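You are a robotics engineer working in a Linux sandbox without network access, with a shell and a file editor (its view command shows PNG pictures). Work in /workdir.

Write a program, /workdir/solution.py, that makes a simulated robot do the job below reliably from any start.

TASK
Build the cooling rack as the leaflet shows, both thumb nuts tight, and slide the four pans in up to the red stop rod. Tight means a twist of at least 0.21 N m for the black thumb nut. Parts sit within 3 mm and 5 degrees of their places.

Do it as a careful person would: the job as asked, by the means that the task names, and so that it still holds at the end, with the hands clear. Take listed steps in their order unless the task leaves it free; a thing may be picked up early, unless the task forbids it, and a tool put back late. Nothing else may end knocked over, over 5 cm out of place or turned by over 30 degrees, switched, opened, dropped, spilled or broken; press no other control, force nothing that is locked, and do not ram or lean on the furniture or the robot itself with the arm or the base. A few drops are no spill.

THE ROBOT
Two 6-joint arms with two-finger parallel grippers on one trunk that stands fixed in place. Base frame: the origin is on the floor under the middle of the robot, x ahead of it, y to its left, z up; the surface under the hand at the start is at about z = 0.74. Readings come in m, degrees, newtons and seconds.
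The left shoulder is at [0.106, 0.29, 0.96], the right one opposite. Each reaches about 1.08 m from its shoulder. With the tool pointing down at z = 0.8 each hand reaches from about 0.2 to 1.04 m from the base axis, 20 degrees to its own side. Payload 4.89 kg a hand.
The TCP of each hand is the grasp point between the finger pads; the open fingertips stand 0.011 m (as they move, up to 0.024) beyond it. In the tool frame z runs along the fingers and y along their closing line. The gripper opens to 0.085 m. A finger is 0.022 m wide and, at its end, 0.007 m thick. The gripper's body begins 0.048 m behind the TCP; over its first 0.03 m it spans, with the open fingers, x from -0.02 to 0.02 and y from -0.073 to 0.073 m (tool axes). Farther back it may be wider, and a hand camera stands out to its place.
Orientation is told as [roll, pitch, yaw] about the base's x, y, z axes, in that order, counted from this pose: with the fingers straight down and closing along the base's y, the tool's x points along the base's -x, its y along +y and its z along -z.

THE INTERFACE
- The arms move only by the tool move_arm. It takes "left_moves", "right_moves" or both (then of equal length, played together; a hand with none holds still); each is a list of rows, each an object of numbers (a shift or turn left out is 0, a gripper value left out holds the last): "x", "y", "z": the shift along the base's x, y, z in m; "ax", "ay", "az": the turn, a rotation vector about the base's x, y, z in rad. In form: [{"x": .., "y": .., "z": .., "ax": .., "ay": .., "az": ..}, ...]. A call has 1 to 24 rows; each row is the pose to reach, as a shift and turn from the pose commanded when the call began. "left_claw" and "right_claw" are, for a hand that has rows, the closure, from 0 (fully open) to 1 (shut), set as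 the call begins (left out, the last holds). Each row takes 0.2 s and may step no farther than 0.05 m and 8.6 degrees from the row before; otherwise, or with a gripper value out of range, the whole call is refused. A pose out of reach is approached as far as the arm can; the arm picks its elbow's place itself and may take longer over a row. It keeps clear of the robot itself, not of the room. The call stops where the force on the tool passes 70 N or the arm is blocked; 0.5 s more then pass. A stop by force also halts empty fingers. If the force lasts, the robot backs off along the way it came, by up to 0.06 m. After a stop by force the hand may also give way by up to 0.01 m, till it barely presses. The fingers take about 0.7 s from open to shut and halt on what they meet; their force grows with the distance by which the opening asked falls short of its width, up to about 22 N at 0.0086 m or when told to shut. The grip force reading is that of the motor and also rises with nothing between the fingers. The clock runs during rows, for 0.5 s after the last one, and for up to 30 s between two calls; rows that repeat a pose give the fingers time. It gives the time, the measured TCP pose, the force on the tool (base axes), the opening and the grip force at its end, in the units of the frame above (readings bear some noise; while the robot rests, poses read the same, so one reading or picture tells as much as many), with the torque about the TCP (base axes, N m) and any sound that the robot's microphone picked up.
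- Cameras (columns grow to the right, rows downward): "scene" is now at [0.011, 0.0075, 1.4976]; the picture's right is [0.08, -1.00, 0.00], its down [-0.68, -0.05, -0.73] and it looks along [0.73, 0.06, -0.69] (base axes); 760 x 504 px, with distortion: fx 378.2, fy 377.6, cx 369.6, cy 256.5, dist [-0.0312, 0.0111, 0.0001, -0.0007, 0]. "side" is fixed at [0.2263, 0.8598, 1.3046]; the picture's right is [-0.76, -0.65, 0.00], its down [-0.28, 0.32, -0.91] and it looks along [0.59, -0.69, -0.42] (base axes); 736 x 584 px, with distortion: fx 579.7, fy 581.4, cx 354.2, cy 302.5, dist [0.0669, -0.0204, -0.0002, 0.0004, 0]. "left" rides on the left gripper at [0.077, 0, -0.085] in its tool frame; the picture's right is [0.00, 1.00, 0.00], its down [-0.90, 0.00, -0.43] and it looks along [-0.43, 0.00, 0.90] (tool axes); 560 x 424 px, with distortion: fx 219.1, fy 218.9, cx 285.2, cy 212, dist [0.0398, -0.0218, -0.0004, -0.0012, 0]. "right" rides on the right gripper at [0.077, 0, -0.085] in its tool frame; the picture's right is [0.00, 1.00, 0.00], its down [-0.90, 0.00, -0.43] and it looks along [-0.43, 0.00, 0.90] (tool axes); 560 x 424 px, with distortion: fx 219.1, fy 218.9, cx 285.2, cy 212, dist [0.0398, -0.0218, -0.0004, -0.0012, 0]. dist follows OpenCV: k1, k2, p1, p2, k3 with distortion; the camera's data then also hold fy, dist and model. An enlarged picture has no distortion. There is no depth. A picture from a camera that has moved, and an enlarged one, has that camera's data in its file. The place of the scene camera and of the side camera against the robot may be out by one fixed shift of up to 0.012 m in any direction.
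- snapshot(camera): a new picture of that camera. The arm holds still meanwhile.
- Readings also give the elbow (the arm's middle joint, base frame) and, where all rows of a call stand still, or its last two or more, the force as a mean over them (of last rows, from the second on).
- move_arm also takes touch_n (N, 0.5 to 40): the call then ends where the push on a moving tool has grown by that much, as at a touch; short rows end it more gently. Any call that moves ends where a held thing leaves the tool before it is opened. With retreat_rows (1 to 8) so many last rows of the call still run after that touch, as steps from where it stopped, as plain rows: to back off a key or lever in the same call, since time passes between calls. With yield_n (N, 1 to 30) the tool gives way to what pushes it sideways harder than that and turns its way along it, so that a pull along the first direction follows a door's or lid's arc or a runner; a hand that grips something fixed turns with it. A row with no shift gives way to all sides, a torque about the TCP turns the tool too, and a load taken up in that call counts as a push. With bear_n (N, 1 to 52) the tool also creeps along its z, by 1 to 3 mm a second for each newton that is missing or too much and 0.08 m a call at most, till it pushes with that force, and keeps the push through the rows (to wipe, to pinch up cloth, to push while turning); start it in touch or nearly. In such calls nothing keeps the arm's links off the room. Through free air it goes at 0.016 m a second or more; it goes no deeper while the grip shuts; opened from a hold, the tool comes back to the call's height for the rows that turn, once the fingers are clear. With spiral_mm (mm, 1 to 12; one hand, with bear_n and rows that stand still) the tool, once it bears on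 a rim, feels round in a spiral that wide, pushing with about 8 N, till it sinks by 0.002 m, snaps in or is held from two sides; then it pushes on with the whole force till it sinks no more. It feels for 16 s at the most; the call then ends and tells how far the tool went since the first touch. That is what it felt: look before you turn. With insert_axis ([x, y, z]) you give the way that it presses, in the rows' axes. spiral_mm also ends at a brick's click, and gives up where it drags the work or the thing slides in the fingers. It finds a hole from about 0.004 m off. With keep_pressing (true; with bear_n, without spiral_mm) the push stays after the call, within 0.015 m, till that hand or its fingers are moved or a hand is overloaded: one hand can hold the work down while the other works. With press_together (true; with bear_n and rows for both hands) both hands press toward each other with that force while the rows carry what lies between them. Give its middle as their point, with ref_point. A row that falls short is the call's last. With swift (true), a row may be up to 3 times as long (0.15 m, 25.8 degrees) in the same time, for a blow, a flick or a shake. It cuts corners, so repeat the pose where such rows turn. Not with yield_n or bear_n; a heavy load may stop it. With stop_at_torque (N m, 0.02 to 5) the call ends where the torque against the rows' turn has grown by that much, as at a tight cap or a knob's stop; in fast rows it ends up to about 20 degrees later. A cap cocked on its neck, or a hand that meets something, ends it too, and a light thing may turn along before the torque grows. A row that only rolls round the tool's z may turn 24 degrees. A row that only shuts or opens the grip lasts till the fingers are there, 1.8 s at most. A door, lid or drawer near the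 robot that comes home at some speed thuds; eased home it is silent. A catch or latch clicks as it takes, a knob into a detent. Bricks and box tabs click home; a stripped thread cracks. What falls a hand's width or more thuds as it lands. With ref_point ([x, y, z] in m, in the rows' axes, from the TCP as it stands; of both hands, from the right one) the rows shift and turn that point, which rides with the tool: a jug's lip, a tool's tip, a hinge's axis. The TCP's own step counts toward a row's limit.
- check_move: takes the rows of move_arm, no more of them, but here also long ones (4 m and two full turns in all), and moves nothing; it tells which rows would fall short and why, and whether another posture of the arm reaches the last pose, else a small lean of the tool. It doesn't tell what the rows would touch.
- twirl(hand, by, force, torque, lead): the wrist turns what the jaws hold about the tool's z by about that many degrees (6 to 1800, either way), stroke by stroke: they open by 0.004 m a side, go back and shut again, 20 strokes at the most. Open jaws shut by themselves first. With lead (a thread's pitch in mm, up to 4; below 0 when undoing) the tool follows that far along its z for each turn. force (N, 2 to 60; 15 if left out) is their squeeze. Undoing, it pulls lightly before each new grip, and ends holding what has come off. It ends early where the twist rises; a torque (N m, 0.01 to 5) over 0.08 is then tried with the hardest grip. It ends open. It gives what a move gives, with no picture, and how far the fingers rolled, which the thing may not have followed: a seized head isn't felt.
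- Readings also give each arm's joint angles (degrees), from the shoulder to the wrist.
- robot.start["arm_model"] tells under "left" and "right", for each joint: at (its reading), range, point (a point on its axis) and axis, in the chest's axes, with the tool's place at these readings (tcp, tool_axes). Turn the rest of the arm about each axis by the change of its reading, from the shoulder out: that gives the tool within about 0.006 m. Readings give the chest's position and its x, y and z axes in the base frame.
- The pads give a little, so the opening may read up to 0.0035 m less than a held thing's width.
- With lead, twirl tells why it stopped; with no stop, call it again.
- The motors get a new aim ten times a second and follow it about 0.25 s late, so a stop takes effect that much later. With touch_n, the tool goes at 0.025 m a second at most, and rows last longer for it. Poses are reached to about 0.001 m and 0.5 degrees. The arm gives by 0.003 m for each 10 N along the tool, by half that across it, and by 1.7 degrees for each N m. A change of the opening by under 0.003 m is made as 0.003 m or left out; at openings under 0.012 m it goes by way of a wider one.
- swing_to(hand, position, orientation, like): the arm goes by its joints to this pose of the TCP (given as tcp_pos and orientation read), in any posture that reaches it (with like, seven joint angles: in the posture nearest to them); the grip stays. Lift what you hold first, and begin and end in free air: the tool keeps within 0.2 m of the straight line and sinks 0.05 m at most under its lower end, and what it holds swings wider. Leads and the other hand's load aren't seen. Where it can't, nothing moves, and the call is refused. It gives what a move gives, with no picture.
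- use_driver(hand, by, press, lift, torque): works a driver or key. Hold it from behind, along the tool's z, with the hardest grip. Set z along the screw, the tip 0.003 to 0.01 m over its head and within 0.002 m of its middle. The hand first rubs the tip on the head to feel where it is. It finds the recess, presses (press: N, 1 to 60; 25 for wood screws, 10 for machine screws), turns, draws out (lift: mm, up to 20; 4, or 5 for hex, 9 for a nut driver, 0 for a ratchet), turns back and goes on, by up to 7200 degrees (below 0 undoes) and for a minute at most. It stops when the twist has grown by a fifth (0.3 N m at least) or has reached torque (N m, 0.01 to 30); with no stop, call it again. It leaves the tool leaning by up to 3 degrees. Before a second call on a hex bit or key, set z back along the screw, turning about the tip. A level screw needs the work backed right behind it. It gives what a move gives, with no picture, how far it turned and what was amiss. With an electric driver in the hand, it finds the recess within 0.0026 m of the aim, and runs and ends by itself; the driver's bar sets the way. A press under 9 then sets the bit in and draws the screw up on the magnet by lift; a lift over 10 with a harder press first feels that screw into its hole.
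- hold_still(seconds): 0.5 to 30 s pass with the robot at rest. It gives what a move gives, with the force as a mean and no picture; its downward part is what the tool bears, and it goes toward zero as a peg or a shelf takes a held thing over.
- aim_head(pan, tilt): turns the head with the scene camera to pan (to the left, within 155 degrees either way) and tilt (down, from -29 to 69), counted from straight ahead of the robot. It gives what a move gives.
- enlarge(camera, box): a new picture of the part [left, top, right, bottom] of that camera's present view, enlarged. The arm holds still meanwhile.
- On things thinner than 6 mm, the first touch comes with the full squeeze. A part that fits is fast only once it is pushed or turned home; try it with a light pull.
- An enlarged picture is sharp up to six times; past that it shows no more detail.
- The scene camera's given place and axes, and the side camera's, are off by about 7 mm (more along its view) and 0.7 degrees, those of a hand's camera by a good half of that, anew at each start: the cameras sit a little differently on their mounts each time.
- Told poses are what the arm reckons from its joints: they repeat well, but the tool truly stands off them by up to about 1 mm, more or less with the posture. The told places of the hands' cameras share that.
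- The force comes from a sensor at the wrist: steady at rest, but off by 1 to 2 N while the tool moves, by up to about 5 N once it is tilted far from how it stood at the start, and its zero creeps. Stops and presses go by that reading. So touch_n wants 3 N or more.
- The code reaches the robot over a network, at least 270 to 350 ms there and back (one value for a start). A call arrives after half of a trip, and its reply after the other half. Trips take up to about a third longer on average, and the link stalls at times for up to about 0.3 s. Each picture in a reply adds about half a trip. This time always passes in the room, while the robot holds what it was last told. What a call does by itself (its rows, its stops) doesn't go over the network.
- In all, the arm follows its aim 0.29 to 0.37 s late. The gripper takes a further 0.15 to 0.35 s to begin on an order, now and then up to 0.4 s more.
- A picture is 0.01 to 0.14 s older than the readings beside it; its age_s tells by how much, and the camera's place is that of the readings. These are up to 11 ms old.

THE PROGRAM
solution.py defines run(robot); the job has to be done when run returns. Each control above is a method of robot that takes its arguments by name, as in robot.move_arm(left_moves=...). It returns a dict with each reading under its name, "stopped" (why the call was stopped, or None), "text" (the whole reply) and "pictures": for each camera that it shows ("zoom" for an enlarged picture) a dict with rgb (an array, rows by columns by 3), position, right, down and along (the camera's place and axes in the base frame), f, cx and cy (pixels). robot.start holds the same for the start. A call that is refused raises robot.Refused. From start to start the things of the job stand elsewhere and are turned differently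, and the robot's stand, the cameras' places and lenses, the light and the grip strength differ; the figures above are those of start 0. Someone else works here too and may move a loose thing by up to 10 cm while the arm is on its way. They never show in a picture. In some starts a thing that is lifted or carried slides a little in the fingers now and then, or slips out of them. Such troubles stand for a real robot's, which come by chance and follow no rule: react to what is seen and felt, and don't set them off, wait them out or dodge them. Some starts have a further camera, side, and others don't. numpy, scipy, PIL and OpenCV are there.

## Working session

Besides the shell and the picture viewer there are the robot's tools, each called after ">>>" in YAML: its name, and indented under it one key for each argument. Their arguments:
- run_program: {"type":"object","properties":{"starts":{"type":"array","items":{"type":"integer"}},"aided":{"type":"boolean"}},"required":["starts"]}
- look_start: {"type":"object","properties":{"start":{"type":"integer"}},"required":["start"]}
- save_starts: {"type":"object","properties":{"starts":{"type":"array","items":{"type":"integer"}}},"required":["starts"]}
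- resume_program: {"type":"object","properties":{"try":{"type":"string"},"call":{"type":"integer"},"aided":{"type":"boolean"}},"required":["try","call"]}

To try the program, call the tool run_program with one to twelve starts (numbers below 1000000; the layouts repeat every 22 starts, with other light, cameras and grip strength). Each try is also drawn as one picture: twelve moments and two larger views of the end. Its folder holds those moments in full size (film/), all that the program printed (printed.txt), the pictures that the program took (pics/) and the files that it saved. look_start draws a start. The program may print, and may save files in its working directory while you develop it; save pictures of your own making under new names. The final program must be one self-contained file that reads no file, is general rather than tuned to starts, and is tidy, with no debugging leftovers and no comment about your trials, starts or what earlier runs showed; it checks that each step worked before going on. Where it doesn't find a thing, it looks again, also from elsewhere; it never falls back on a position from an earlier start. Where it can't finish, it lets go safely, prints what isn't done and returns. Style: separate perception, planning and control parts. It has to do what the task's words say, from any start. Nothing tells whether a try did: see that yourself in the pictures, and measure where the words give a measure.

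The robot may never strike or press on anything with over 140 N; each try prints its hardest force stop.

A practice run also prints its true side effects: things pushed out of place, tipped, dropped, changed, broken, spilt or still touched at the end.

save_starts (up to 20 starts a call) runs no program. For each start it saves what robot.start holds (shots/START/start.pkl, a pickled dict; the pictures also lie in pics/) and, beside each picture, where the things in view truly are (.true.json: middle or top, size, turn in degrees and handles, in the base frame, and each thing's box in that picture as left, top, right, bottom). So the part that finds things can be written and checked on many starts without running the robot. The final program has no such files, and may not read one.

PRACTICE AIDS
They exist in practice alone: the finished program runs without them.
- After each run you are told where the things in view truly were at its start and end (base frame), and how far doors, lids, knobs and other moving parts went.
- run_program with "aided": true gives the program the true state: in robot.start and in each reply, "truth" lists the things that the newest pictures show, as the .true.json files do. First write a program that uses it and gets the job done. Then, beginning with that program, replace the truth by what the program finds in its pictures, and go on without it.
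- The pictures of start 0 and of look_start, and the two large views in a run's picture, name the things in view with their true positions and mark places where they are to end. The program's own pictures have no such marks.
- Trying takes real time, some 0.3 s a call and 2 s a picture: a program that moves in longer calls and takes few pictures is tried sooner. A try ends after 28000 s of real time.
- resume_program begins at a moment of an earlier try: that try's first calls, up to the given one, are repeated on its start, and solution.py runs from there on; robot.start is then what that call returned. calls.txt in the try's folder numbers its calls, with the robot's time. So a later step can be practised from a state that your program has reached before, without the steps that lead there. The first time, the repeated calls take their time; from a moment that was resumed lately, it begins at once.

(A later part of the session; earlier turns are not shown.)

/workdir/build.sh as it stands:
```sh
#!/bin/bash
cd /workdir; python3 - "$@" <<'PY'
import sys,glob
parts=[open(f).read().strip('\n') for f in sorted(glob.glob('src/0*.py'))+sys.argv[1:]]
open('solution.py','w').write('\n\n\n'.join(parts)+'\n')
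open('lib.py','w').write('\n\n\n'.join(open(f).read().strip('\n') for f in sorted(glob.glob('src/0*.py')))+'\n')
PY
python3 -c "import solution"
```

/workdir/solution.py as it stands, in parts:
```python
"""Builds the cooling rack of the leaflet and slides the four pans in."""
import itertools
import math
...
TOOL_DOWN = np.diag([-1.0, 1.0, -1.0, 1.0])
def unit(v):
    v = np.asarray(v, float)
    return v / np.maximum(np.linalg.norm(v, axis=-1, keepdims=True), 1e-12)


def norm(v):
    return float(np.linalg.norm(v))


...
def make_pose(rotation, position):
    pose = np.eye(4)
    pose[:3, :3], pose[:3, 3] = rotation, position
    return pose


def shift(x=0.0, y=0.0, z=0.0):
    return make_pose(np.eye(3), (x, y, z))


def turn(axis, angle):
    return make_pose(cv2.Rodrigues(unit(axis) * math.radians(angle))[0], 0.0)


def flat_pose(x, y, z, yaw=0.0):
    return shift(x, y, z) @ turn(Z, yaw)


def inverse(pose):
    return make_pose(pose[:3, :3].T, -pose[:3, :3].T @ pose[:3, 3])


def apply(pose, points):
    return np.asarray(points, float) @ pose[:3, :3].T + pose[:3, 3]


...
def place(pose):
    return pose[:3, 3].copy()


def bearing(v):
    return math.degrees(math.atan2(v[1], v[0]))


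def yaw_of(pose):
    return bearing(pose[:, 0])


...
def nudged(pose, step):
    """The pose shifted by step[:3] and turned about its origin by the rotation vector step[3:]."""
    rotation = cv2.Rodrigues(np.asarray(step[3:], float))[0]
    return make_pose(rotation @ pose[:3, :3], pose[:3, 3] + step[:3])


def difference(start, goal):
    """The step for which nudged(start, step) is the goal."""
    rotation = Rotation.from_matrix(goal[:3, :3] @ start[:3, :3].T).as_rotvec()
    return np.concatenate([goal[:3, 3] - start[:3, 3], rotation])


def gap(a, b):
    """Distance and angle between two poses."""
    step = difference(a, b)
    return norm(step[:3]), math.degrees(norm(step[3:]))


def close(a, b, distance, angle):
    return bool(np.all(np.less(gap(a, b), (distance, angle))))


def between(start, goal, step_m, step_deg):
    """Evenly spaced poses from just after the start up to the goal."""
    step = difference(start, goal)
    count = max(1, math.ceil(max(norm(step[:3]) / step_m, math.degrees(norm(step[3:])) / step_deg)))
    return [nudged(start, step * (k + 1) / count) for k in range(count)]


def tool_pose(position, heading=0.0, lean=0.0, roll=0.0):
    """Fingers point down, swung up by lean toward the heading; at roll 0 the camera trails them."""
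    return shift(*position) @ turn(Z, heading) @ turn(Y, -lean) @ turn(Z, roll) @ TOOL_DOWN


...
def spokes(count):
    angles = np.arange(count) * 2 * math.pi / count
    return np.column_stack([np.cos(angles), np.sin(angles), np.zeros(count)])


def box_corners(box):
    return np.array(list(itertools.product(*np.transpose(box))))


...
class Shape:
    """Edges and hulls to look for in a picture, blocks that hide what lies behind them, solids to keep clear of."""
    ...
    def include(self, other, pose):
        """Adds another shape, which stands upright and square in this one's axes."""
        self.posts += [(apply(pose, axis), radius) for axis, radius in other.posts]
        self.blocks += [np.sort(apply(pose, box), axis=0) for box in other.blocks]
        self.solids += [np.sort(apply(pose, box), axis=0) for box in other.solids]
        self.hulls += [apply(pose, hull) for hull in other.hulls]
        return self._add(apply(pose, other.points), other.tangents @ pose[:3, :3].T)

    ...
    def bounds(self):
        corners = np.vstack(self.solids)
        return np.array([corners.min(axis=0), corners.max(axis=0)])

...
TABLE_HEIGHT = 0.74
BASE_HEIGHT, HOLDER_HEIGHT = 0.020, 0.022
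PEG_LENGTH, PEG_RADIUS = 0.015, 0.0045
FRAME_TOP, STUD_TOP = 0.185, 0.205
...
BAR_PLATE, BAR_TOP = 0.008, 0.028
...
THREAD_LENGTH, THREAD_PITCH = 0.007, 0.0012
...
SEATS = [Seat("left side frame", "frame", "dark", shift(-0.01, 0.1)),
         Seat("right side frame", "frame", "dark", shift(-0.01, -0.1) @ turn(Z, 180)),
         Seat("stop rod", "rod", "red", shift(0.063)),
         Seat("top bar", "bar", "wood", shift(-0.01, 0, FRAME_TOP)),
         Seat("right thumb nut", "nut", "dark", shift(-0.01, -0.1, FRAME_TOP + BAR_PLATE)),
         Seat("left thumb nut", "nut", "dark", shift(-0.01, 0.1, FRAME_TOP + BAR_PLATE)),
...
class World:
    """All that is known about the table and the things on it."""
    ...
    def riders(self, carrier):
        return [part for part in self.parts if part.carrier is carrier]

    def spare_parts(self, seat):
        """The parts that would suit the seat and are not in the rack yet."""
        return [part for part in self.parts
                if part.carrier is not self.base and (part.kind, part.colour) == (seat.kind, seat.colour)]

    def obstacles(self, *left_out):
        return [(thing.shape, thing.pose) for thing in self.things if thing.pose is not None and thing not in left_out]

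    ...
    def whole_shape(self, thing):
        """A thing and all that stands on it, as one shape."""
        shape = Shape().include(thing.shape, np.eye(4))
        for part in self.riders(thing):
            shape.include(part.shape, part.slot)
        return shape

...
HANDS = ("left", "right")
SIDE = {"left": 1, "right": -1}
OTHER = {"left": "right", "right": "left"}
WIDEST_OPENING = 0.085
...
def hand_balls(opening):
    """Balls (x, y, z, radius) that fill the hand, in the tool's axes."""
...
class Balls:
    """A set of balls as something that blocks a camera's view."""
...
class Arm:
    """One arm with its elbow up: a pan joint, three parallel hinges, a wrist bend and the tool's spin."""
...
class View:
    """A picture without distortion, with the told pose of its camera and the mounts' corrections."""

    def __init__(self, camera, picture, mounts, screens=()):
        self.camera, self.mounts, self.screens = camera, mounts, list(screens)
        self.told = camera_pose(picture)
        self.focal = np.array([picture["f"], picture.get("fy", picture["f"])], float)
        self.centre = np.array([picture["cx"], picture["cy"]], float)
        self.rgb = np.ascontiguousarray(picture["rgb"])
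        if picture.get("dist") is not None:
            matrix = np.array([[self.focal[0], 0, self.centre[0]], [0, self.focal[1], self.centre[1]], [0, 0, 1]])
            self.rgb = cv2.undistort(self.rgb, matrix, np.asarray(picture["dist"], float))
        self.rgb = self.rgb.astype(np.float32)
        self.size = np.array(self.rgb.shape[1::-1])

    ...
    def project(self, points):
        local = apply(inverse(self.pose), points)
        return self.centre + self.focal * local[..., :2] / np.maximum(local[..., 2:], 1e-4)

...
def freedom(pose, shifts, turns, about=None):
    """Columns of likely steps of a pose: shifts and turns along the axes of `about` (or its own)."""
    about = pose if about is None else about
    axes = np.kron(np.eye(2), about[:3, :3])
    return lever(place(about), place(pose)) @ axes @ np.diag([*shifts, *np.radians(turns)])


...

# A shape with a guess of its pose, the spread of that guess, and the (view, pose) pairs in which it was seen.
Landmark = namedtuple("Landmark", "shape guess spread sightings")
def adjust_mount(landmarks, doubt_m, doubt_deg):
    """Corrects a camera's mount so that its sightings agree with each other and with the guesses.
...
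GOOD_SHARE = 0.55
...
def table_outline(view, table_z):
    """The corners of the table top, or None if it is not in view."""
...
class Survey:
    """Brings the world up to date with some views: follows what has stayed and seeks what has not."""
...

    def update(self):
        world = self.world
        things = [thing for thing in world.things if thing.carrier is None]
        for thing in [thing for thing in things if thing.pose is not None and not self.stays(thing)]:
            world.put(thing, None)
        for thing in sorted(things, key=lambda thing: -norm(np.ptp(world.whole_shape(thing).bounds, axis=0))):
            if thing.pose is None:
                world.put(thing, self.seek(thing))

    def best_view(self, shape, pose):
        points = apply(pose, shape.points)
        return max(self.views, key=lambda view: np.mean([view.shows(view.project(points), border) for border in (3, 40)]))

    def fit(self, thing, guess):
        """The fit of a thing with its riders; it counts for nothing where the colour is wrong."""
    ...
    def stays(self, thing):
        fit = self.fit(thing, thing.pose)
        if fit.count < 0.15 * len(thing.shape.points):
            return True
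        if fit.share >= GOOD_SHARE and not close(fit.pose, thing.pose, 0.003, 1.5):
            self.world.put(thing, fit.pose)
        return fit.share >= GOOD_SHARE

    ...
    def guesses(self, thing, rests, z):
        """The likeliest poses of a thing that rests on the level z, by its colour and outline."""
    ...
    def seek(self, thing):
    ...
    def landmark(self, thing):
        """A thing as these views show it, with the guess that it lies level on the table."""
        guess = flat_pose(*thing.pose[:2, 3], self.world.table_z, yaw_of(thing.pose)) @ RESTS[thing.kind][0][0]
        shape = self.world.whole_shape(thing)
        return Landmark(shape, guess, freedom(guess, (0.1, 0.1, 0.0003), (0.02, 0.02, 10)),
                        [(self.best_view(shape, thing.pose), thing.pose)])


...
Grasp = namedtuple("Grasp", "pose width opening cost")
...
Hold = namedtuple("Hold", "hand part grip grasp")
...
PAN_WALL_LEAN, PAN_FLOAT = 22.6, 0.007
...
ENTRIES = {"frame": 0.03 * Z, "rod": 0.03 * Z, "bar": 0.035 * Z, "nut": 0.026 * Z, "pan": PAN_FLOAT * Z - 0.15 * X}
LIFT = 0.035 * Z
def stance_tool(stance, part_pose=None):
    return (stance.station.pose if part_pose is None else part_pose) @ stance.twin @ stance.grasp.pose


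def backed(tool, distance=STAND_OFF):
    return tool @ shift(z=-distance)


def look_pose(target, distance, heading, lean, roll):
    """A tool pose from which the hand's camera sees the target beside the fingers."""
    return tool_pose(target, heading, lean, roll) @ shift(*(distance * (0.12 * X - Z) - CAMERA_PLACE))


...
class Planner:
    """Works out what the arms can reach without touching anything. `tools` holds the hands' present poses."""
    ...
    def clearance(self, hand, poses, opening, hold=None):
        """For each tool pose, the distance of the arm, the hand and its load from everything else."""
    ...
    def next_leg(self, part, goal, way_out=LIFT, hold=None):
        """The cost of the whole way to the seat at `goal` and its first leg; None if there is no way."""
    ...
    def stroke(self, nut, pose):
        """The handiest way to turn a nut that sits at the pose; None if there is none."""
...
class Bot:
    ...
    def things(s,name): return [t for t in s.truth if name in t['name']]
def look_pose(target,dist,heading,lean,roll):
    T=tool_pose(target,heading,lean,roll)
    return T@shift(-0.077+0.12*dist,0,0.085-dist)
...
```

```bash
cd /workdir && cat > src/06_rig.py <<'E'
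# ======================================================================================
# Control, part 1: the robot's calls
# ======================================================================================

class Setback(Exception):
    """Something did not go as planned; the step may be tried again."""


# The longest step of one row, in metres and degrees.
TRAVEL, CARRY, NEAR, CREEP = (0.045, 8.0), (0.028, 6.0), (0.012, 4.0), (0.002, 1.0)
ROWS_PER_CALL = 24
SHARPEST_ZOOM = 6


def paced(poses, pace):
    """Rows along the poses, slowed at both ends and at bends."""
    poses = [poses[0]] + [pose for a, b in zip(poses, poses[1:]) for pose in between(a, b, 0.011, 4)]
    steps = np.array([difference(a, b) for a, b in zip(poses, poses[1:])])
    lengths, angles = np.linalg.norm(steps[:, :3], axis=1), np.degrees(np.linalg.norm(steps[:, 3:], axis=1))
    bends = np.linalg.norm(np.diff(unit(steps[:, :3]), axis=0, prepend=0, append=0), axis=1)
    bends = ndimage.gaussian_filter1d(bends[1:] + bends[:-1], 2.5, mode="constant") / 2
    durations = np.max([lengths / pace[0], angles / pace[1], lengths * np.minimum(bends, 0.25) / 0.003], axis=0)
    times = np.concatenate([[0], np.cumsum(durations + 1e-6)])
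    marks = np.interp(np.linspace(0, times[-1], math.ceil(times[-1]) + 1)[1:-1], times, np.arange(len(poses)))
    return [nudged(poses[int(mark)], steps[int(mark)] * (mark % 1)) for mark in marks] + [poses[-1]]


class Rig:
    """Moves the hands and takes the pictures. `tools` follows the poses that the hands were last told."""

    def __init__(self, robot):
        self.robot, self.readings = robot, robot.start
        self.mounts = {camera: np.eye(4) for camera in robot.start["pictures"]}
        self.lenses = {camera: View(camera, picture, self.mounts) for camera, picture in robot.start["pictures"].items()}
        self.tools = {hand: self.measured(hand) for hand in HANDS}
        self.brackets = {hand: (inverse(self.tools[hand]) @ self.lenses[hand].told, 1) for hand in HANDS}

    def call(self, name, **arguments):
        try:
            return getattr(self.robot, name)(**arguments)
        except self.robot.Refused as refusal:
            raise Setback(f"{name} was refused: {refusal}") from refusal

    def measured(self, hand):
        rotation = Rotation.from_euler("xyz", self.readings[f"{hand}_orientation"], degrees=True).as_matrix()
        return make_pose(rotation, self.readings[f"{hand}_tcp_pos"]) @ TOOL_DOWN

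    def width(self, hand):
        return self.readings[f"{hand}_width"]

    def twist(self, hand, pivot):
        """The torque on the tool about the upright line through the pivot."""
        arm = place(self.measured(hand)) - pivot
        return float(self.readings[f"{hand}_moment"][2] + np.cross(arm, self.readings[f"{hand}_force"])[2])

    def play(self, hand, rows, opening=None, **options):
        """Sends the poses as rows; tells whether the hand got to the last one without being stopped."""
        if opening is not None:
            options[f"{hand}_claw"] = float(np.clip(1 - opening / WIDEST_OPENING, 0, 1))
        for batch in np.array_split(np.array(rows), math.ceil(len(rows) / ROWS_PER_CALL)):
            steps = [difference(self.tools[hand], pose).tolist() for pose in batch]
            options[f"{hand}_moves"] = [dict(zip(("x", "y", "z", "ax", "ay", "az"), step)) for step in steps]
            self.readings = self.call("move_arm", **options)
            measured, short = self.measured(hand), "out of reach" in self.readings["text"]
            trust = 1.0 if self.readings["stopped"] or short else 0.0 if options.get("swift") else 0.25
            self.tools[hand] = nudged(batch[-1], trust * difference(batch[-1], measured))
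            if short and not close(batch[-1], measured, 0.002, 1):
                raise Setback(f"the {hand} arm fell short")
            if self.readings["stopped"]:
                return False
        return True

    def move(self, hand, poses, pace, opening=None, **options):
        return self.play(hand, paced([self.tools[hand], *poses], pace), opening, **options)

    def grip(self, hand, opening):
        """Sets the fingers and waits till they stand; gives the width between them."""
        for _ in range(4):
            before = self.width(hand)
            self.play(hand, [self.tools[hand]], opening)
            squeezing = opening == 0 and self.readings[f"{hand}_finger_force"] > 10
            if squeezing or min(abs(self.width(hand) - opening), abs(self.width(hand) - before)) < 0.001:
                break
        return self.width(hand)

    def view(self, camera, picture):
        view = View(camera, picture, self.mounts)
        if camera in HANDS:
            bracket, count = self.brackets[camera]
            step = difference(bracket, inverse(self.measured(camera)) @ view.told)
            self.brackets[camera] = nudged(bracket, step / (count + 1)), count + 1
            self.tools[camera] = nudged(self.tools[camera], 0.6 * difference(self.tools[camera], self.tool_in(view)))
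        view.screens = [(Balls(hand_balls(self.width(hand))), self.tools[hand]) for hand in HANDS]
        return view

    def tool_in(self, view):
        """The pose of the tool that carried the view's camera; this is steadier than the tool's own reading."""
        return view.told @ inverse(self.brackets[view.camera][0])

    def glance(self, camera):
        self.lenses[camera] = self.view(camera, self.call("snapshot", camera=camera)["pictures"][camera])
        return self.lenses[camera]

    def look(self, camera, points, margin=0.015):
        """An enlarged view that takes in the points."""
        lens = copy.copy(self.lenses[camera])
        if camera in HANDS:
            lens.told = self.tools[camera] @ self.brackets[camera][0]
        around = np.reshape(points, (-1, 1, 3)) + margin * np.vstack([np.eye(3), -np.eye(3)])
        pixels = np.clip(lens.project(around.reshape(-1, 3)), 0, lens.size)
        half = lens.size * max(1 / SHARPEST_ZOOM, *(np.ptp(pixels, axis=0) / lens.size)) / 2
        middle = np.clip((pixels.min(axis=0) + pixels.max(axis=0)) / 2, half, lens.size - half)
        box = np.concatenate([middle - half, middle + half]).round().astype(int).tolist()
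        return self.view(camera, self.call("enlarge", camera=camera, box=box)["pictures"]["zoom"])
E
cat > src/07_skills.py <<'E'
# ======================================================================================
# Control, part 2: handling one part
# ======================================================================================

PARKED = {hand: tool_pose((0.40, 0.76 * SIDE[hand], 1.0)) for hand in HANDS}
# How high above its seat a part first meets its holes or studs, and how high it comes to rest on them.
ENGAGEMENT = {"frame": (PEG_LENGTH, 0.0), "rod": (PEG_LENGTH, 0.0), "bar": (STUD_TOP - FRAME_TOP, 0.0),
              "nut": (STUD_TOP - FRAME_TOP - BAR_PLATE, THREAD_LENGTH)}
SEATED = (0.0025, 3.0)


def extent(shape, *poses):
    return np.vstack([apply(pose, box_corners(shape.bounds)) for pose in poses])


class Handler:
    """Takes parts, carries them and seats them, looking and feeling at each stage."""

    def __init__(self, world, rig, planner):
        self.world, self.rig, self.planner = world, rig, planner
        self.hold = None

    # ---- moving ----

    def load(self, hand):
        return self.hold if self.hold and self.hold.hand == hand else None

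    def move(self, hand, poses, pace, opening=None, **options):
        """Moves through the poses, minding the load; tells whether the hand arrived."""
        arrived = self.rig.move(hand, poses, pace, opening, **options)
        hold = self.load(hand)
        if hold and self.rig.width(hand) < 0.45 * hold.grasp.width:
            self.hold = hold.part.pose = None
            raise Setback(f"the {hold.part.kind} slipped out of the fingers")
        if hold:
            hold.part.pose = self.rig.tools[hand] @ hold.grip
        return arrived

    def travel(self, hand, goal, opening=None):
        hold, start = self.load(hand), self.rig.tools[hand]
        route = self.planner.route(hand, start, goal, max(self.rig.width(hand), opening or 0), hold)
        if route is None:
            raise Setback(f"the {hand} hand has no clear way")
        if not self.move(hand, route[1:], CARRY if hold else TRAVEL, opening):
            raise Setback(f"the {hand} hand was stopped on its way")

    def can_travel(self, hand, goal):
        return self.planner.route(hand, self.rig.tools[hand], goal, self.rig.width(hand)) is not None and (
            self.planner.clearance(hand, goal[None], self.rig.width(hand))[0] > 2 * self.planner.MARGIN)

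    def park(self, hand):
        if not close(self.rig.tools[hand], PARKED[hand], 0.02, 10):
            self.travel(hand, PARKED[hand])

    def let_go(self, hand, opening):
        if self.load(hand):
            self.hold = None
        self.rig.grip(hand, opening)
        self.move(hand, [backed(self.rig.tools[hand])], NEAR)

    # ---- looking ----

    def locate(self, hand, part, guess):
        """Where a part that is not in this hand stands, by the hand's camera; None if it is not near the guess."""
        view = self.rig.look(hand, extent(part.shape, guess))
        about = shift(*apply(guess, part.shape.bounds.mean(axis=0)))
        fits = [fit_pose(view, part.shape, guess, freedom(guess, shifts, turns, about), self.world.obstacles(part))
                for shifts, turns in (((0.003, 0.003, 0.0007), (0.3, 0.3, 1.5)), ((0.005, 0.005, 0.004), (2, 2, 3)))]
        fit = fits[fits[1].share > fits[0].share + 0.08]
        return fit.pose if fit.share >= GOOD_SHARE else None

    def regard(self, *other_poses):
        """Measures how the part sits in the fingers; gives the view, which also shows the part's other poses."""
        hand, part, grip, _ = self.hold
        view = self.rig.look(hand, extent(part.shape, part.pose, *other_poses), 0.025)
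        pads = self.rig.tool_in(view) @ shift(z=0.012)
        fits = []
        for slide in (0, -7, 7, -14, 14, -22, 22, -32, 32):
            guess = pads @ turn(Y, slide) @ shift(z=-0.012) @ grip
            spread = freedom(guess, (0.003, 0.0007, 0.003), (0.7, 3, 0.7), pads)
            fit = fit_pose(view, part.shape, guess, spread, self.world.obstacles(part))
            fits.append((fit.share - 0.04 * (slide != 0) - 0.002 * abs(slide), fit))
        fit = max(fits, key=lambda entry: entry[0])[1]
        if fit.share < 0.5:
            raise Setback(f"the {part.kind} is not seen in the fingers as it should be")
        part.pose, self.hold = fit.pose, self.hold._replace(grip=inverse(self.rig.tool_in(view)) @ fit.pose)
        return view

    def rack_in(self, view):
        """The rack's pose as this very view shows it, so that the camera's own error cancels."""
        world, shape = self.world, Shape().include(self.world.base.shape, np.eye(4))
        frames = [part for part in world.riders(world.base) if part.kind == "frame"]
        for frame in frames:
            shape.include(frame.shape, frame.slot)
        spread = freedom(world.base.pose, (0.0008, 0.0008, 0.0004), (0.12, 0.12, 0.2))
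        fit = fit_pose(view, shape, world.base.pose, spread, world.obstacles(world.base, *frames))
        return fit.pose if fit.share >= 0.5 and fit.count >= 30 else world.base.pose

    def misfit(self, hand, part, slot):
        """The step from a part's slot in the rack to where it is seen, from here or else from farther off."""
        guess = self.world.base.pose @ slot
        lookouts = [look_pose(apply(guess, part.shape.bounds.mean(axis=0)), 0.28, -SIDE[hand] * heading, lean, 0)
                    for heading, lean in ((10, 50), (35, 55), (25, 35), (-15, 60))]
        for lookout in lookouts if part.kind == "pan" else [None, *lookouts]:
            if lookout is not None:
                if not self.can_travel(hand, lookout):
                    continue
                self.travel(hand, lookout)
            view = self.rig.look(hand, extent(part.shape, guess), 0.03)
            spread = freedom(guess, (0.002, 0.002, 0.002), (1, 1, 1))
            fit = fit_pose(view, part.shape, guess, spread, self.world.obstacles(part))
            if fit.share >= GOOD_SHARE:
                part.pose = fit.pose
                return difference(self.rack_in(view) @ slot, fit.pose)
        part.pose = None
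        raise Setback(f"the {part.kind} is not seen in its place")

    # ---- taking and passing on ----

    def take(self, part, stance):
        """Closes a hand on a part that rests somewhere or is in the other hand; gives the new hold."""
        hand, grasp = stance.hand, stance.grasp
        for _ in range(3):
            expected = part.pose
            self.travel(hand, backed(stance_tool(stance, expected)), grasp.opening)
            seen = self.locate(hand, part, expected)
            if seen is None:
                raise Setback(f"the {part.kind} is no longer where it was seen")
            part.pose = seen
            if close(seen, expected, 0.005, 4):
                break
        tool = stance_tool(stance, part.pose)
        if not self.move(hand, [backed(tool, 0.04), tool], NEAR, touch_n=6):
            self.move(hand, [backed(self.rig.tools[hand])], NEAR)
            raise Setback(f"the fingers met something on their way to the {part.kind}")
        if abs(self.rig.grip(hand, 0) - grasp.width) > min(0.005, 0.55 * grasp.width):
            self.let_go(hand, grasp.opening)
            raise Setback(f"the fingers did not close on the {part.kind}")
        return Hold(hand, part, inverse(grasp.pose), grasp)

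    def pick_up(self, part, stance):
        self.hold = self.take(part, stance)
        part.carrier = None
        self.move(stance.hand, [shift(*stance.station.entry) @ self.rig.tools[stance.hand]], (0.006, 2))
        self.regard()

    def tool_for(self, part_pose, offset=(0, 0, 0)):
        return shift(*offset) @ part_pose @ inverse(self.hold.grip)

    def set_down(self, pose):
        hand, part, _, grasp = self.hold
        self.regard()
        self.move(hand, [self.tool_for(pose, 0.015 * Z)], NEAR)
        self.move(hand, [self.tool_for(pose, 0.0005 * Z)], CREEP, touch_n=4)
        self.let_go(hand, grasp.opening)
        part.pose = pose

    def hand_over(self, taker):
        self.regard()
        giver, self.hold = self.hold, self.take(self.hold.part, taker)
        self.let_go(giver.hand, giver.grasp.opening)
        self.park(giver.hand)
        self.regard()

    def bring(self, part, seat):
        """Takes a part, by as many legs as it needs, to the entry of its seat; gives its slot in the rack."""
        for _ in range(6):
            goal = self.world.base.pose @ seat.pose
            way_out = ENTRIES[part.kind] if gap(part.pose, goal)[0] < 0.03 and not self.hold else LIFT
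            plan = self.planner.next_leg(part, goal, way_out, self.hold)
            if plan is None:
                raise Setback(f"no way was found to bring the {part.kind} to its place")
            pick, put, taker = plan[1]
            self.park(OTHER[put.hand])
            if pick:
                self.pick_up(part, pick)
            self.travel(put.hand, self.tool_for(put.station.pose @ put.twin, put.station.entry))
            if put.station.kind == "seat":
                return seat.pose @ put.twin
            if put.station.kind == "table":
                self.set_down(put.station.pose @ put.twin)
            else:
                self.hand_over(taker._replace(twin=inverse(put.twin) @ taker.twin))
        raise Setback(f"the {part.kind} got no nearer to its place")

    # ---- seating ----

    def line_up(self, slot):
        """Brings the held part square to the entry of its slot; gives the slot's pose as seen from there."""
        hand, entry = self.hold.hand, ENTRIES[self.hold.part.kind]
        for _ in range(4):
            goal = self.rack_in(self.regard(self.world.base.pose @ slot)) @ slot
            if close(self.rig.tools[hand], self.tool_for(goal, entry), 0.004, 2):
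                break
            self.travel(hand, self.tool_for(goal, entry))
        return goal

    def lower_in(self, slot):
        """Lowers the held part into its holes or onto its studs, trying a little aside where it stands on their rims."""
        hand, part = self.hold.hand, self.hold.part
        meets, rests = ENGAGEMENT[part.kind]
        for aside in [0 * X, 0 * X, *(0.0008 * spokes(4)), *(0.0016 * spokes(6))]:
            goal = shift(*aside) @ self.line_up(slot)
            bottom = self.tool_for(goal, (rests - 0.003) * Z)
            self.move(hand, [self.tool_for(goal, (meets + 0.004) * Z)], NEAR, touch_n=6)
            self.move(hand, [bottom], (0.0015, 1), touch_n=4)
            height = (self.rig.measured(hand) @ self.hold.grip)[2, 3] - goal[2, 3]
            if height < meets - 0.003:
                if part.kind != "nut":
                    self.move(hand, [shift(z=-0.003) @ bottom], CREEP, touch_n=8 if height < 0.002 else 25)
                return goal
            self.move(hand, [shift(z=0.012) @ self.rig.tools[hand]], NEAR)
        raise Setback(f"the {part.kind} does not go in")

    def slide_in(self, slot):
        """Runs the held pan in just above its ledges, sets it down on them and slides it up to the rod."""
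        hand = self.hold.hand
        for _ in range(4):
            goal = self.line_up(slot)
            entry = self.tool_for(goal @ shift(*ENTRIES["pan"] @ slot[:3, :3]))
            way = [self.tool_for(goal @ shift(*np.array(offset) @ slot[:3, :3]))
                   for offset in ((-0.14, 0, PAN_FLOAT), (-0.03, 0, PAN_FLOAT), (-0.012, 0, 0.001), (0, 0, 0.0003))]
            if self.move(hand, way[:3], NEAR, touch_n=5):
                self.move(hand, way[3:], CREEP, touch_n=5)
            if gap(self.rig.tools[hand], way[3])[0] < 0.014:
                return
            self.move(hand, [shift(z=entry[2, 3] - self.rig.tools[hand][2, 3]) @ self.rig.tools[hand], entry], NEAR)
        raise Setback("the pan does not go in")

    def nudge(self, hand, part, grasp, miss):
        """Takes a pan in the rack by its wall again and shifts it by what it is off."""
        tool = part.pose @ grasp.pose
        self.travel(hand, backed(tool), grasp.opening)
        if self.move(hand, [tool], NEAR, touch_n=6):
            self.rig.grip(hand, 0)
            goal = nudged(part.pose, -miss * (1, 1, 0, 0, 0, 1)) @ grasp.pose
            self.move(hand, [shift(-0.006, 0, 0.002) @ goal, goal], CREEP, touch_n=6)
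        self.let_go(hand, grasp.opening)

    def install(self, part, seat):
        """Puts a part into the rack and sees that it sits right; a nut is left at the top of its thread."""
        slot = self.bring(part, seat)
        hand, _, _, grasp = self.hold
        if part.kind == "pan":
            self.slide_in(slot)
        else:
            self.lower_in(slot)
            slot = slot @ shift(z=ENGAGEMENT[part.kind][1])
        self.let_go(hand, grasp.opening)
        miss = self.misfit(hand, part, slot)
        for _ in range(3 if part.kind == "pan" else 0):
            if np.all(np.abs(miss[:2]) < (0.0009, 0.0015)) or norm(miss[:3]) > 0.02:
                break
            self.nudge(hand, part, grasp, miss)
            miss = self.misfit(hand, part, slot)
        if not close(np.eye(4), nudged(np.eye(4), miss), *SEATED):
            raise Setback(f"the {part.kind} sits {1000 * norm(miss[:3]):.1f} mm off its place")
        part.carrier, part.slot = self.world.base, slot


class NutDriver:
    """Runs a thumb nut down its stud stroke by stroke, and tightens it by the torque felt at the wrist."""

    AIMED_TWIST, SURE_TWIST = 0.34, 0.27
    BRISK_TURNING = 1500

    def __init__(self, handler, nut, seat):
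        self.handler, self.rig, self.nut, self.seat = handler, handler.rig, nut, seat
        self.turned = 0.0
        self.stroke, self.axis, self.heading = None, None, 0.0

    def height(self, turned):
        return max(0.0, THREAD_LENGTH - THREAD_PITCH * turned / 360)

    def tool(self, heading, turned):
        return self.axis @ flat_pose(0, 0, self.height(turned), heading) @ self.stroke.grasp.pose

    def reach_for_nut(self):
        handler, world = self.handler, self.handler.world
        self.axis = world.base.pose @ self.seat.pose
        self.stroke = handler.planner.stroke(self.nut, self.axis)
        if self.stroke is None:
            raise Setback("no hand can turn the nut")
        hand, grasp, first, last = self.stroke
        handler.park(OTHER[hand])
        self.heading = (first + last) / 2
        handler.travel(hand, backed(self.tool(self.heading, self.turned), 0.03), grasp.opening)
        guess = self.axis @ shift(z=self.height(self.turned))
        view = self.rig.look(hand, extent(self.nut.shape, guess), 0.03)
        self.axis = shift(*place(handler.rack_in(view) @ self.seat.pose) - place(self.axis)) @ self.axis
        if not handler.move(hand, [self.tool(self.heading, self.turned)], NEAR, touch_n=6):
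            handler.let_go(hand, grasp.opening)
            raise Setback("the fingers met something on their way to the nut")

    def regrip(self):
        """Opens, turns back to the start of the stroke and shuts; gives the torque that the empty hand reads."""
        hand, grasp, first, _ = self.stroke
        self.rig.grip(hand, grasp.opening)
        headings = np.linspace(self.heading, first, 2 + int((first - self.heading) / (16 if grasp.cost else 23)))
        self.rig.play(hand, [self.tool(heading, self.turned) for heading in headings[1:]], swift=True)
        self.heading = first
        if abs(self.rig.grip(hand, 0) - grasp.width) > 0.005:
            raise Setback("the fingers did not close on the nut")

    def turn_on(self, last, step, **options):
        """Turns the nut clockwise to the last heading; tells whether it got there."""
        hand, grasp = self.stroke[:2]
        headings = np.linspace(self.heading, last, 1 + math.ceil((self.heading - last) / step))[1:]
        arrived = self.rig.play(hand, [self.tool(heading, self.turned + self.heading - heading) for heading in headings],
                                **options)
        reached = yaw_of(inverse(self.axis) @ self.rig.tools[hand] @ inverse(grasp.pose))
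        turned = self.heading - last if arrived else (self.heading - reached + 20) % 360 - 20
        self.heading, self.turned = self.heading - turned, self.turned + turned
        return arrived

    def run_down(self):
        """Turns till the nut resists."""
        limit = self.turned + 1.6 * 360 * THREAD_LENGTH / THREAD_PITCH
        while self.turned < limit:
            self.regrip()
            brisk = self.stroke.grasp.cost == 0 and self.turned + self.heading - self.stroke.last <= self.BRISK_TURNING
            if not self.turn_on(self.stroke.last, 20 if brisk else 8, swift=bool(brisk), stop_at_torque=0.13):
                return
        raise Setback("the nut turns without getting tight")

    def idle_twist(self):
        hand, grasp = self.stroke[:2]
        readings = []
        for _ in range(3):
            self.rig.grip(hand, grasp.opening)
            readings.append(self.rig.twist(hand, place(self.axis)))
        return float(np.mean(readings))

    def pull_tight(self):
        """Turns on in small steps till the torque is reached; gives the most that was felt."""
        idle, twists = self.idle_twist(), [0.0, 0.0]
        self.regrip()
        while self.heading - 3 > self.stroke.last and len(twists) < 26 and np.mean(twists[-2:]) < self.AIMED_TWIST:
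            self.turn_on(self.heading - 3, 3)
            twists.append(self.rig.twist(self.stroke.hand, place(self.axis)) - idle)
            if len(twists) > 8 and np.mean(twists[-3:]) < 0.06:
                break
        return float(np.convolve(twists, [0.5, 0.5]).max())

    def tighten(self):
        self.reach_for_nut()
        hand, grasp = self.stroke[:2]
        twist = 0.0
        try:
            for _ in range(8):
                self.run_down()
                twist = self.pull_tight()
                if twist >= self.SURE_TWIST:
                    break
        finally:
            self.handler.let_go(hand, grasp.opening)
        miss = self.handler.misfit(hand, self.nut, self.seat.pose)
        if twist < self.SURE_TWIST or norm(miss[:3]) > SEATED[0]:
            raise Setback(f"the nut took {twist:.2f} N m and sits {1000 * norm(miss[:3]):.1f} mm off its place")
        self.nut.slot = self.seat.pose
        return twist
E
cat > src/08_job.py <<'E'
# ======================================================================================
# The job
# ======================================================================================

class Job:
    """Goes through the leaflet's steps, looking over the table before each."""

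    TRIES = 8
    # Heading (toward the robot's middle), lean and roll of the views by which a hand's camera is calibrated.
    CALIBRATION_VIEWS = [(55, 40, 50), (30, 25, 0), (0, 45, 0), (30, 50, -90), (30, 25, -90), (30, 30, -170),
                         (15, 35, -130), (15, 35, -45), (15, 30, 45)]

    def __init__(self, robot):
        self.world, self.rig = World(), Rig(robot)
        self.planner = Planner(self.world, {hand: Arm(hand, robot.start) for hand in HANDS}, self.rig.tools)
        self.handler = Handler(self.world, self.rig, self.planner)
        self.done = []

    # ---- getting to know the table ----

    def clear_view(self):
        """Draws both hands aside, high over whatever stands on the table."""
        for hand in HANDS:
            poses = [self.rig.tools[hand].copy(), PARKED[hand].copy(), PARKED[hand]]
            poses[0][2, 3] = poses[1][2, 3] = max(poses[0][2, 3], TABLE_HEIGHT + 0.31)
            self.rig.move(hand, poses, TRAVEL, 0.03)

    def find_table(self):
        for pan, tilt in ((0, 42), (-20, 42), (20, 42), (0, 55)):
            outline = table_outline(self.rig.glance("scene"), self.world.table_z)
            if outline is not None:
                self.world.table_outline = outline
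                return
            self.rig.call("aim_head", pan=pan, tilt=tilt)
        raise Setback("the table is not in view")

    def scene_views(self):
        """The two overlapping halves of the table, enlarged."""
        (front, right), (back, left) = self.world.table_outline.min(axis=0), self.world.table_outline.max(axis=0)
        z, overlap = self.world.table_z, 0.62 * (left - right)
        return [self.rig.look("scene", [(x, y, height) for x, height in ((front, z), (back - 0.08, z + 0.27)) for y in ys])
                for ys in ((left - overlap, left), (right, right + overlap))]

    def other_views(self):
        """Views of the table from elsewhere: by the side camera, if there is one, and by the hands."""
        if "side" in self.rig.lenses:
            yield self.rig.glance("side")
        middle = self.world.table_outline.mean(axis=0)
        for hand in HANDS:
            for ahead, aside, lean in ((-0.2, 0.35, 25), (0.0, 0.3, 40), (-0.15, 0.05, 30), (0.05, 0.1, 35)):
                target = (middle[0] + ahead, middle[1] + SIDE[hand] * aside, self.world.table_z)
                lookout = look_pose(target, 0.5, bearing(target - self.planner.arms[hand].root), lean, 0)
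                if self.handler.can_travel(hand, lookout):
                    self.handler.travel(hand, lookout)
                    yield self.rig.look(hand, [target], 0.3)
            self.handler.park(hand)

    def survey(self, enough, rough=False):
        """Looks over the table, and goes on looking from elsewhere till `enough` is known."""
        for hand in HANDS:
            self.handler.park(hand)
        survey = Survey(self.world, self.scene_views(), rough)
        survey.update()
        views = self.other_views()
        while not enough():
            view = next(views, None)
            if view is None:
                missing = {thing.kind for thing in self.world.things if thing.pose is None}
                raise Setback("not found: " + ", ".join(sorted(missing)))
            Survey(self.world, [view], rough or view.camera == "side").seek_missing()
        return survey

    def calibrate_scene(self, survey, landmarks):
        world = self.world
        poses, _ = adjust_mount(list(landmarks.values()), 0.012, 0.8)
        for thing in world.things:
            thing.pose = None
        for thing, pose in zip(landmarks, poses):
            world.put(thing, pose)
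        world.table_outline = table_outline(self.rig.lenses["scene"], world.table_z)
        Survey(world, survey.views).seek_missing()

    def calibrate_hand(self, hand):
        """Finds how the hand's camera sits on its mount, from several views of the base; gives the base's pose."""
        base, sightings = self.world.base, []
        guess, spread = base.pose, freedom(base.pose, (0.02, 0.02, 0.005), (0.3, 0.3, 2))
        pose, miss = guess, np.inf
        for heading, lean, roll in self.CALIBRATION_VIEWS:
            lookout = look_pose(place(guess), 0.3, -SIDE[hand] * heading, lean, -SIDE[hand] * roll)
            if len(sightings) < 6 and self.handler.can_travel(hand, lookout):
                self.handler.travel(hand, lookout)
                view = self.rig.look(hand, extent(base.shape, pose), 0.025)
                doubt = freedom(pose, [0.01 / (1 + len(sightings))] * 3, (0.6, 0.6, 1))
                fit = fit_pose(view, base.shape, pose, doubt, self.world.obstacles(base))
                if fit.share > 0.75:
                    sightings.append((view.told, inverse(view.pose) @ fit.pose))
                    self.rig.mounts[hand], (pose,), miss = best_mount([Landmark(base.shape, guess, spread, sightings)], 0.006, 0.5)
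        self.handler.park(hand)
        if len(sightings) < 4 or miss > 0.0008:
            raise Setback(f"the views of the base by the {hand} hand do not agree")
        return pose

    def prepare(self):
        world = self.world
        self.find_table()
        survey = self.survey(lambda: all(thing.pose is not None for thing in (world.base, world.holder)), rough=True)
        landmarks = {thing: survey.landmark(thing) for thing in world.things
                     if thing.pose is not None and thing.kind in ("base", "pan", "bar", "holder")}
        self.calibrate_scene(survey, landmarks)
        left, right = (self.calibrate_hand(hand) for hand in HANDS)
        middle = nudged(left, difference(left, right) / 2)
        pose = flat_pose(*place(middle), yaw_of(middle))
        rise, world.table_z = pose[2, 3] - BASE_HEIGHT - world.table_z, pose[2, 3] - BASE_HEIGHT
        landmarks = {thing: landmark._replace(guess=shift(z=rise) @ landmark.guess) for thing, landmark in landmarks.items()}
        landmarks[world.base] = landmarks[world.base]._replace(guess=pose, spread=np.zeros((6, 6)))
        self.calibrate_scene(survey, landmarks)

    # ---- building ----

    def install(self, seat):
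        """Puts the handiest of the parts that suit the seat into it; gives that part."""
        def found():
            return [part for part in self.world.spare_parts(seat) if part.pose is not None]

        def trouble(part):
            goal = self.world.base.pose @ seat.pose
            distance = gap(part.pose, goal)[0]
            return -1 if distance < 0.1 else 3 * distance + (self.planner.next_leg(part, goal) or [np.inf])[0]

        if not self.handler.hold:
            self.survey(lambda: found() and self.world.base.pose is not None)
        part = self.handler.hold.part if self.handler.hold else min(found(), key=trouble)
        self.handler.install(part, seat)
        return part

    def persist(self, action, *arguments):
        for tries_left in reversed(range(self.TRIES)):
            try:
                return action(*arguments)
            except Setback as setback:
                if not tries_left:
                    raise
                print(f"Trying again: {setback}.")

    def build(self):
        for seat in SEATS[len(self.done):]:
            part = self.persist(self.install, seat)
            if seat.kind == "nut":
                twist = self.persist(NutDriver(self.handler, part, seat).tighten)
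                print(f"The {seat.name} is tight at {twist:.2f} N m.")
            else:
                print(f"The {seat.name} is in place.")
            self.done.append(seat.name)

    def stand_clear(self):
        for hand in HANDS:
            if self.handler.load(hand):
                self.handler.let_go(hand, self.handler.hold.grasp.opening)
            self.handler.park(hand)

    def perform(self):
        try:
            self.clear_view()
            self.persist(self.prepare)
            self.build()
        except Setback as setback:
            print(f"Giving up: {setback}.")
        self.stand_clear()
        left = [seat.name for seat in SEATS if seat.name not in self.done]
        print("Not done: " + ", ".join(left) + "." if left else "The rack is built and the four pans are in.")


def run(robot):
    Job(robot).perform()
E
python3 - <<'E'
import re
def sub(p,*pairs):
    s=open(p).read()
    for a,b in zip(pairs[::2],pairs[1::2]):
        assert a in s,(p,a); s=s.replace(a,b)
    open(p,'w').write(s)
open('/workdir/ed.py','w').write('''def sub(p,*pairs):
    import glob
    p=glob.glob('/workdir/src/%s*'%p)[0] if len(p)==2 else p
    s=open(p).read()
    for a,b in zip(pairs[::2],pairs[1::2]):
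        assert a in s,(p,a); s=s.replace(a,b)
    open(p,'w').write(s)
def cut(p,a,b,new):
    import glob
    p=glob.glob('/workdir/src/%s*'%p)[0] if len(p)==2 else p
    s=open(p).read(); i=s.index(a); j=s.index(b,i+1) if b else len(s)
    open(p,'w').write(s[:i]+new+s[j:])
''')
from ed import sub,cut
sub('00','import itertools','import copy\nimport itertools')
cut('03','# A shape with a guess',None,'''# A shape with a guess of its pose and the spread of that guess. Each of its sightings is the told pose of a
# camera and the shape's pose in that camera's axes.
Landmark = namedtuple("Landmark", "shape guess spread sightings")


def best_mount(landmarks, doubt_m, doubt_deg):
    """The correction of a camera's told pose with which its sightings agree best with each other and the guesses.

    Also gives the landmarks' poses and how far, in metres, the sightings still disagree.
    """
    scales = np.repeat([doubt_m, math.radians(doubt_deg)], 3)
    seen = []
    for index, landmark in enumerate(landmarks):
        corners = box_corners(landmark.shape.bounds)
        seen += [(index, corners, told, unit(apply(pose, corners))) for told, pose in landmark.sightings]

    def unpack(state):
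        mount, *steps = state.reshape(-1, 6)
        return nudged(np.eye(4), scales * mount), [nudged(landmark.guess, landmark.spread @ step)
                                                   for landmark, step in zip(landmarks, steps)]

    def misses(state):
        mount, poses = unpack(state)
        return np.ravel([np.cross(apply(inverse(told @ mount) @ poses[index], corners), rays)
                         for index, corners, told, rays in seen])

    best = least_squares(lambda state: np.concatenate([misses(state) / 0.0003, state]),
                         np.zeros(6 + 6 * len(landmarks)), loss="soft_l1", f_scale=2).x
    return (*unpack(best), float(np.sqrt(np.mean(misses(best) ** 2))))
''')
sub('03','''mounts, screens=()):
        self.camera, self.mounts, self.screens = camera, mounts, list(screens)''','''mounts):
        self.camera, self.mounts, self.screens = camera, mounts, []''')
sub('04','''        return Landmark(shape, guess, freedom(guess, (0.1, 0.1, 0.0003), (0.02, 0.02, 10)),
                        [(self.best_view(shape, thing.pose), thing.pose)])''','''        view = self.best_view(shape, thing.pose)
        return Landmark(shape, guess, freedom(guess, (0.1, 0.1, 0.0003), (0.02, 0.02, 10)),
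                        [(view.told, inverse(view.pose) @ thing.pose)])''')
cut('04','    def update(','    def best_view','''    def update(self):
        known = [thing for thing in self.world.things if thing.carrier is None and thing.pose is not None]
        for thing in [thing for thing in known if not self.stays(thing)]:
            self.world.put(thing, None)
        self.seek_missing()

    def seek_missing(self):
        """The large things come first, so that what they cover is ruled out for the small ones."""
        world = self.world
        missing = [thing for thing in world.things if thing.carrier is None and thing.pose is None]
        for thing in sorted(missing, key=lambda thing: -norm(np.ptp(world.whole_shape(thing).bounds, axis=0))):
            world.put(thing, self.seek(thing))

''')
sub('08','poses, _ = adjust_mount(','self.rig.mounts["scene"], poses, _ = best_mount(')
E
cat > exp/trace.py <<'E'
import pickle, time, os, sys, traceback
np.set_printoptions(suppress=True,precision=2,linewidth=220)
RESUME=None
STOP_AFTER=None
_out=open('trace.txt','w',buffering=1); _print=print
def T(*a): _print('[%d %.0fs]'%(Proxy.n,Proxy.t),*a,file=_out)
def print(*a): _print('[%d %.0fs]'%(Proxy.n,Proxy.t),*a) if not str(a[0]).endswith('in place.') else None; T('##',*a)
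def mm(d): return np.concatenate([d[:3]*1000,np.degrees(d[3:])]).round(1)
class Proxy:
    n=0; t=0; truth=None
    def __init__(s,r): s.r=r; s.start=r.start; s.Refused=r.Refused
    def __getattr__(s,name):
        def f(**k):
            Proxy.n+=1
            r=getattr(s.r,name)(**k); Proxy.t=r.get('t',Proxy.t)
            if name=='move_arm':
                h='left' if 'left_moves' in k else 'right'
                extra=[l[:110] for l in r['text'].split('\n') if not l.startswith(('t:','left_','right_','chest','head'))]
                T(' mv',h[0],len(k[h+'_moves']),{a:b for a,b in k.items() if not a.startswith(h)} or '',r[h+'_tcp_pos'],r[h+'_orientation'],'F',r[h+'_force'],'M',r[h+'_moment'],'w',r[h+'_width'],r[h+'_finger_force'],*extra)
            else: Proxy.truth=r.get('truth')
            return r
        return f
_view=Rig.view
def view(s,camera,picture):
    v=_view(s,camera,picture); v.n=Proxy.n
    os.makedirs('v',exist_ok=True)
    pickle.dump(dict(camera=camera,picture={**picture,'rgb':cv2.imencode('.png',picture['rgb'])[1]},mounts=dict(s.mounts),screens=[(b.balls,p) for b,p in v.screens],state=state(JOB),truth=Proxy.truth),open('v/%d.pkl'%Proxy.n,'wb'))
    return v
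Rig.view=view
def state(j):
    w=j.world; h=j.handler.hold
    return dict(n=Proxy.n,z=w.table_z,outline=w.table_outline,things=[(t.pose,t.carrier and w.things.index(t.carrier),t.slot) for t in w.things],mounts=dict(j.rig.mounts),brackets=dict(j.rig.brackets),tools=dict(j.rig.tools),done=list(j.done),
      hold=h and (h.hand,w.things.index(h.part),h.grip,tuple(h.grasp)))
def restore(j,s):
    w=j.world; Proxy.n=s['n']; w.table_z=s['z']; w.table_outline=s['outline']
    for t,(p,c,sl) in zip(w.things,s['things']): t.pose,t.carrier,t.slot=p,(None if c is None else w.things[c]),sl
    j.rig.mounts.update(s['mounts']); j.rig.brackets.update(s['brackets']); j.rig.tools.update(s['tools']); j.done=s['done']
    h=s['hold']; j.handler.hold=h and Hold(h[0],w.things[h[1]],h[2],Grasp(*h[3]))
_fit=fit_pose; FITS=[]
def fit_pose(view,shape,guess,spread,screens=()):
    f=_fit(view,shape,guess,spread,screens); FITS.append(f); return f
def wrapm(cls,name,before=None,after=None):
    g=getattr(cls,name)
    def f(s,*a,**k):
        n=len(FITS); b=before(s,*a) if before else None
        try: r=g(s,*a,**k)
        except Setback: T(name,'raised',['%.2f/%d'%x[1:] for x in FITS[n:][-9:]]); raise
        if after: T(name,after(s,r,b,*a),' '.join('%.2f/%d'%x[1:] for x in FITS[n:][-9:]))
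        return r
    setattr(cls,name,f)
wrapm(Handler,'locate',None,lambda s,r,b,h,p,g:(p.kind,None if r is None else mm(difference(g,r))))
wrapm(Handler,'regard',lambda s,*a:s.hold.grip,lambda s,r,b,*a:(s.hold.part.kind,'toolframe',mm(difference(np.eye(4),s.hold.grip@inverse(b)))))
wrapm(Handler,'rack_in',None,lambda s,r,b,*a:mm(difference(s.world.base.pose,r)))
wrapm(Handler,'misfit',None,lambda s,r,b,h,p,*a:(p.kind,mm(r)))
wrapm(Job,'calibrate_hand',None,lambda s,r,b,h:(h,mm(difference(np.eye(4),r)),mm(difference(np.eye(4),s.rig.mounts[h]))))
wrapm(Job,'survey',None,lambda s,r,b,*a:' '.join(t.kind[:2]+('X' if t.pose is None else str((t.middle*1000).astype(int))) for t in s.world.things if not t.carrier))
wrapm(Planner,'next_leg',None,lambda s,r,b,*a:r and (round(r[0],1),r[1].put.hand,r[1].put.index,r[1].put.station.kind))
wrapm(NutDriver,'pull_tight',None,lambda s,r,b:(r,s.turned))
wrapm(Job,'install',lambda s,seat:(T('=====',seat.name),pickle.dump(state(s),open('v/s%d.pkl'%Proxy.n,'wb'))))
def run(robot):
    global JOB
    t0=time.time(); p=Proxy(robot); os.makedirs('v',exist_ok=True)
    if STOP_AFTER: del SEATS_TODO[STOP_AFTER:]
    try:
        if RESUME:
            now=robot.start; p.start=pickle.load(open(os.path.dirname(RESUME)+'/start.pkl','rb')); JOB=Job(p); restore(JOB,pickle.load(open(RESUME,'rb')))
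            JOB.rig.readings=p.hold_still(seconds=0.5); JOB.clear_view=JOB.prepare=lambda:None
        else: JOB=Job(p)
        pickle.dump(p.start,open('v/start.pkl','wb'))
        JOB.perform()
    except Exception: _print(traceback.format_exc()[-1200:])
    _print('real %.0f cpu %.0f'%(time.time()-t0,time.process_time()))
E
./build.sh exp/trace.py; wc -l solution.py; df -h /workdir | tail -1
```

```text
1960 solution.py
/dev/vda        252G  2.1G   80G   3% /
```

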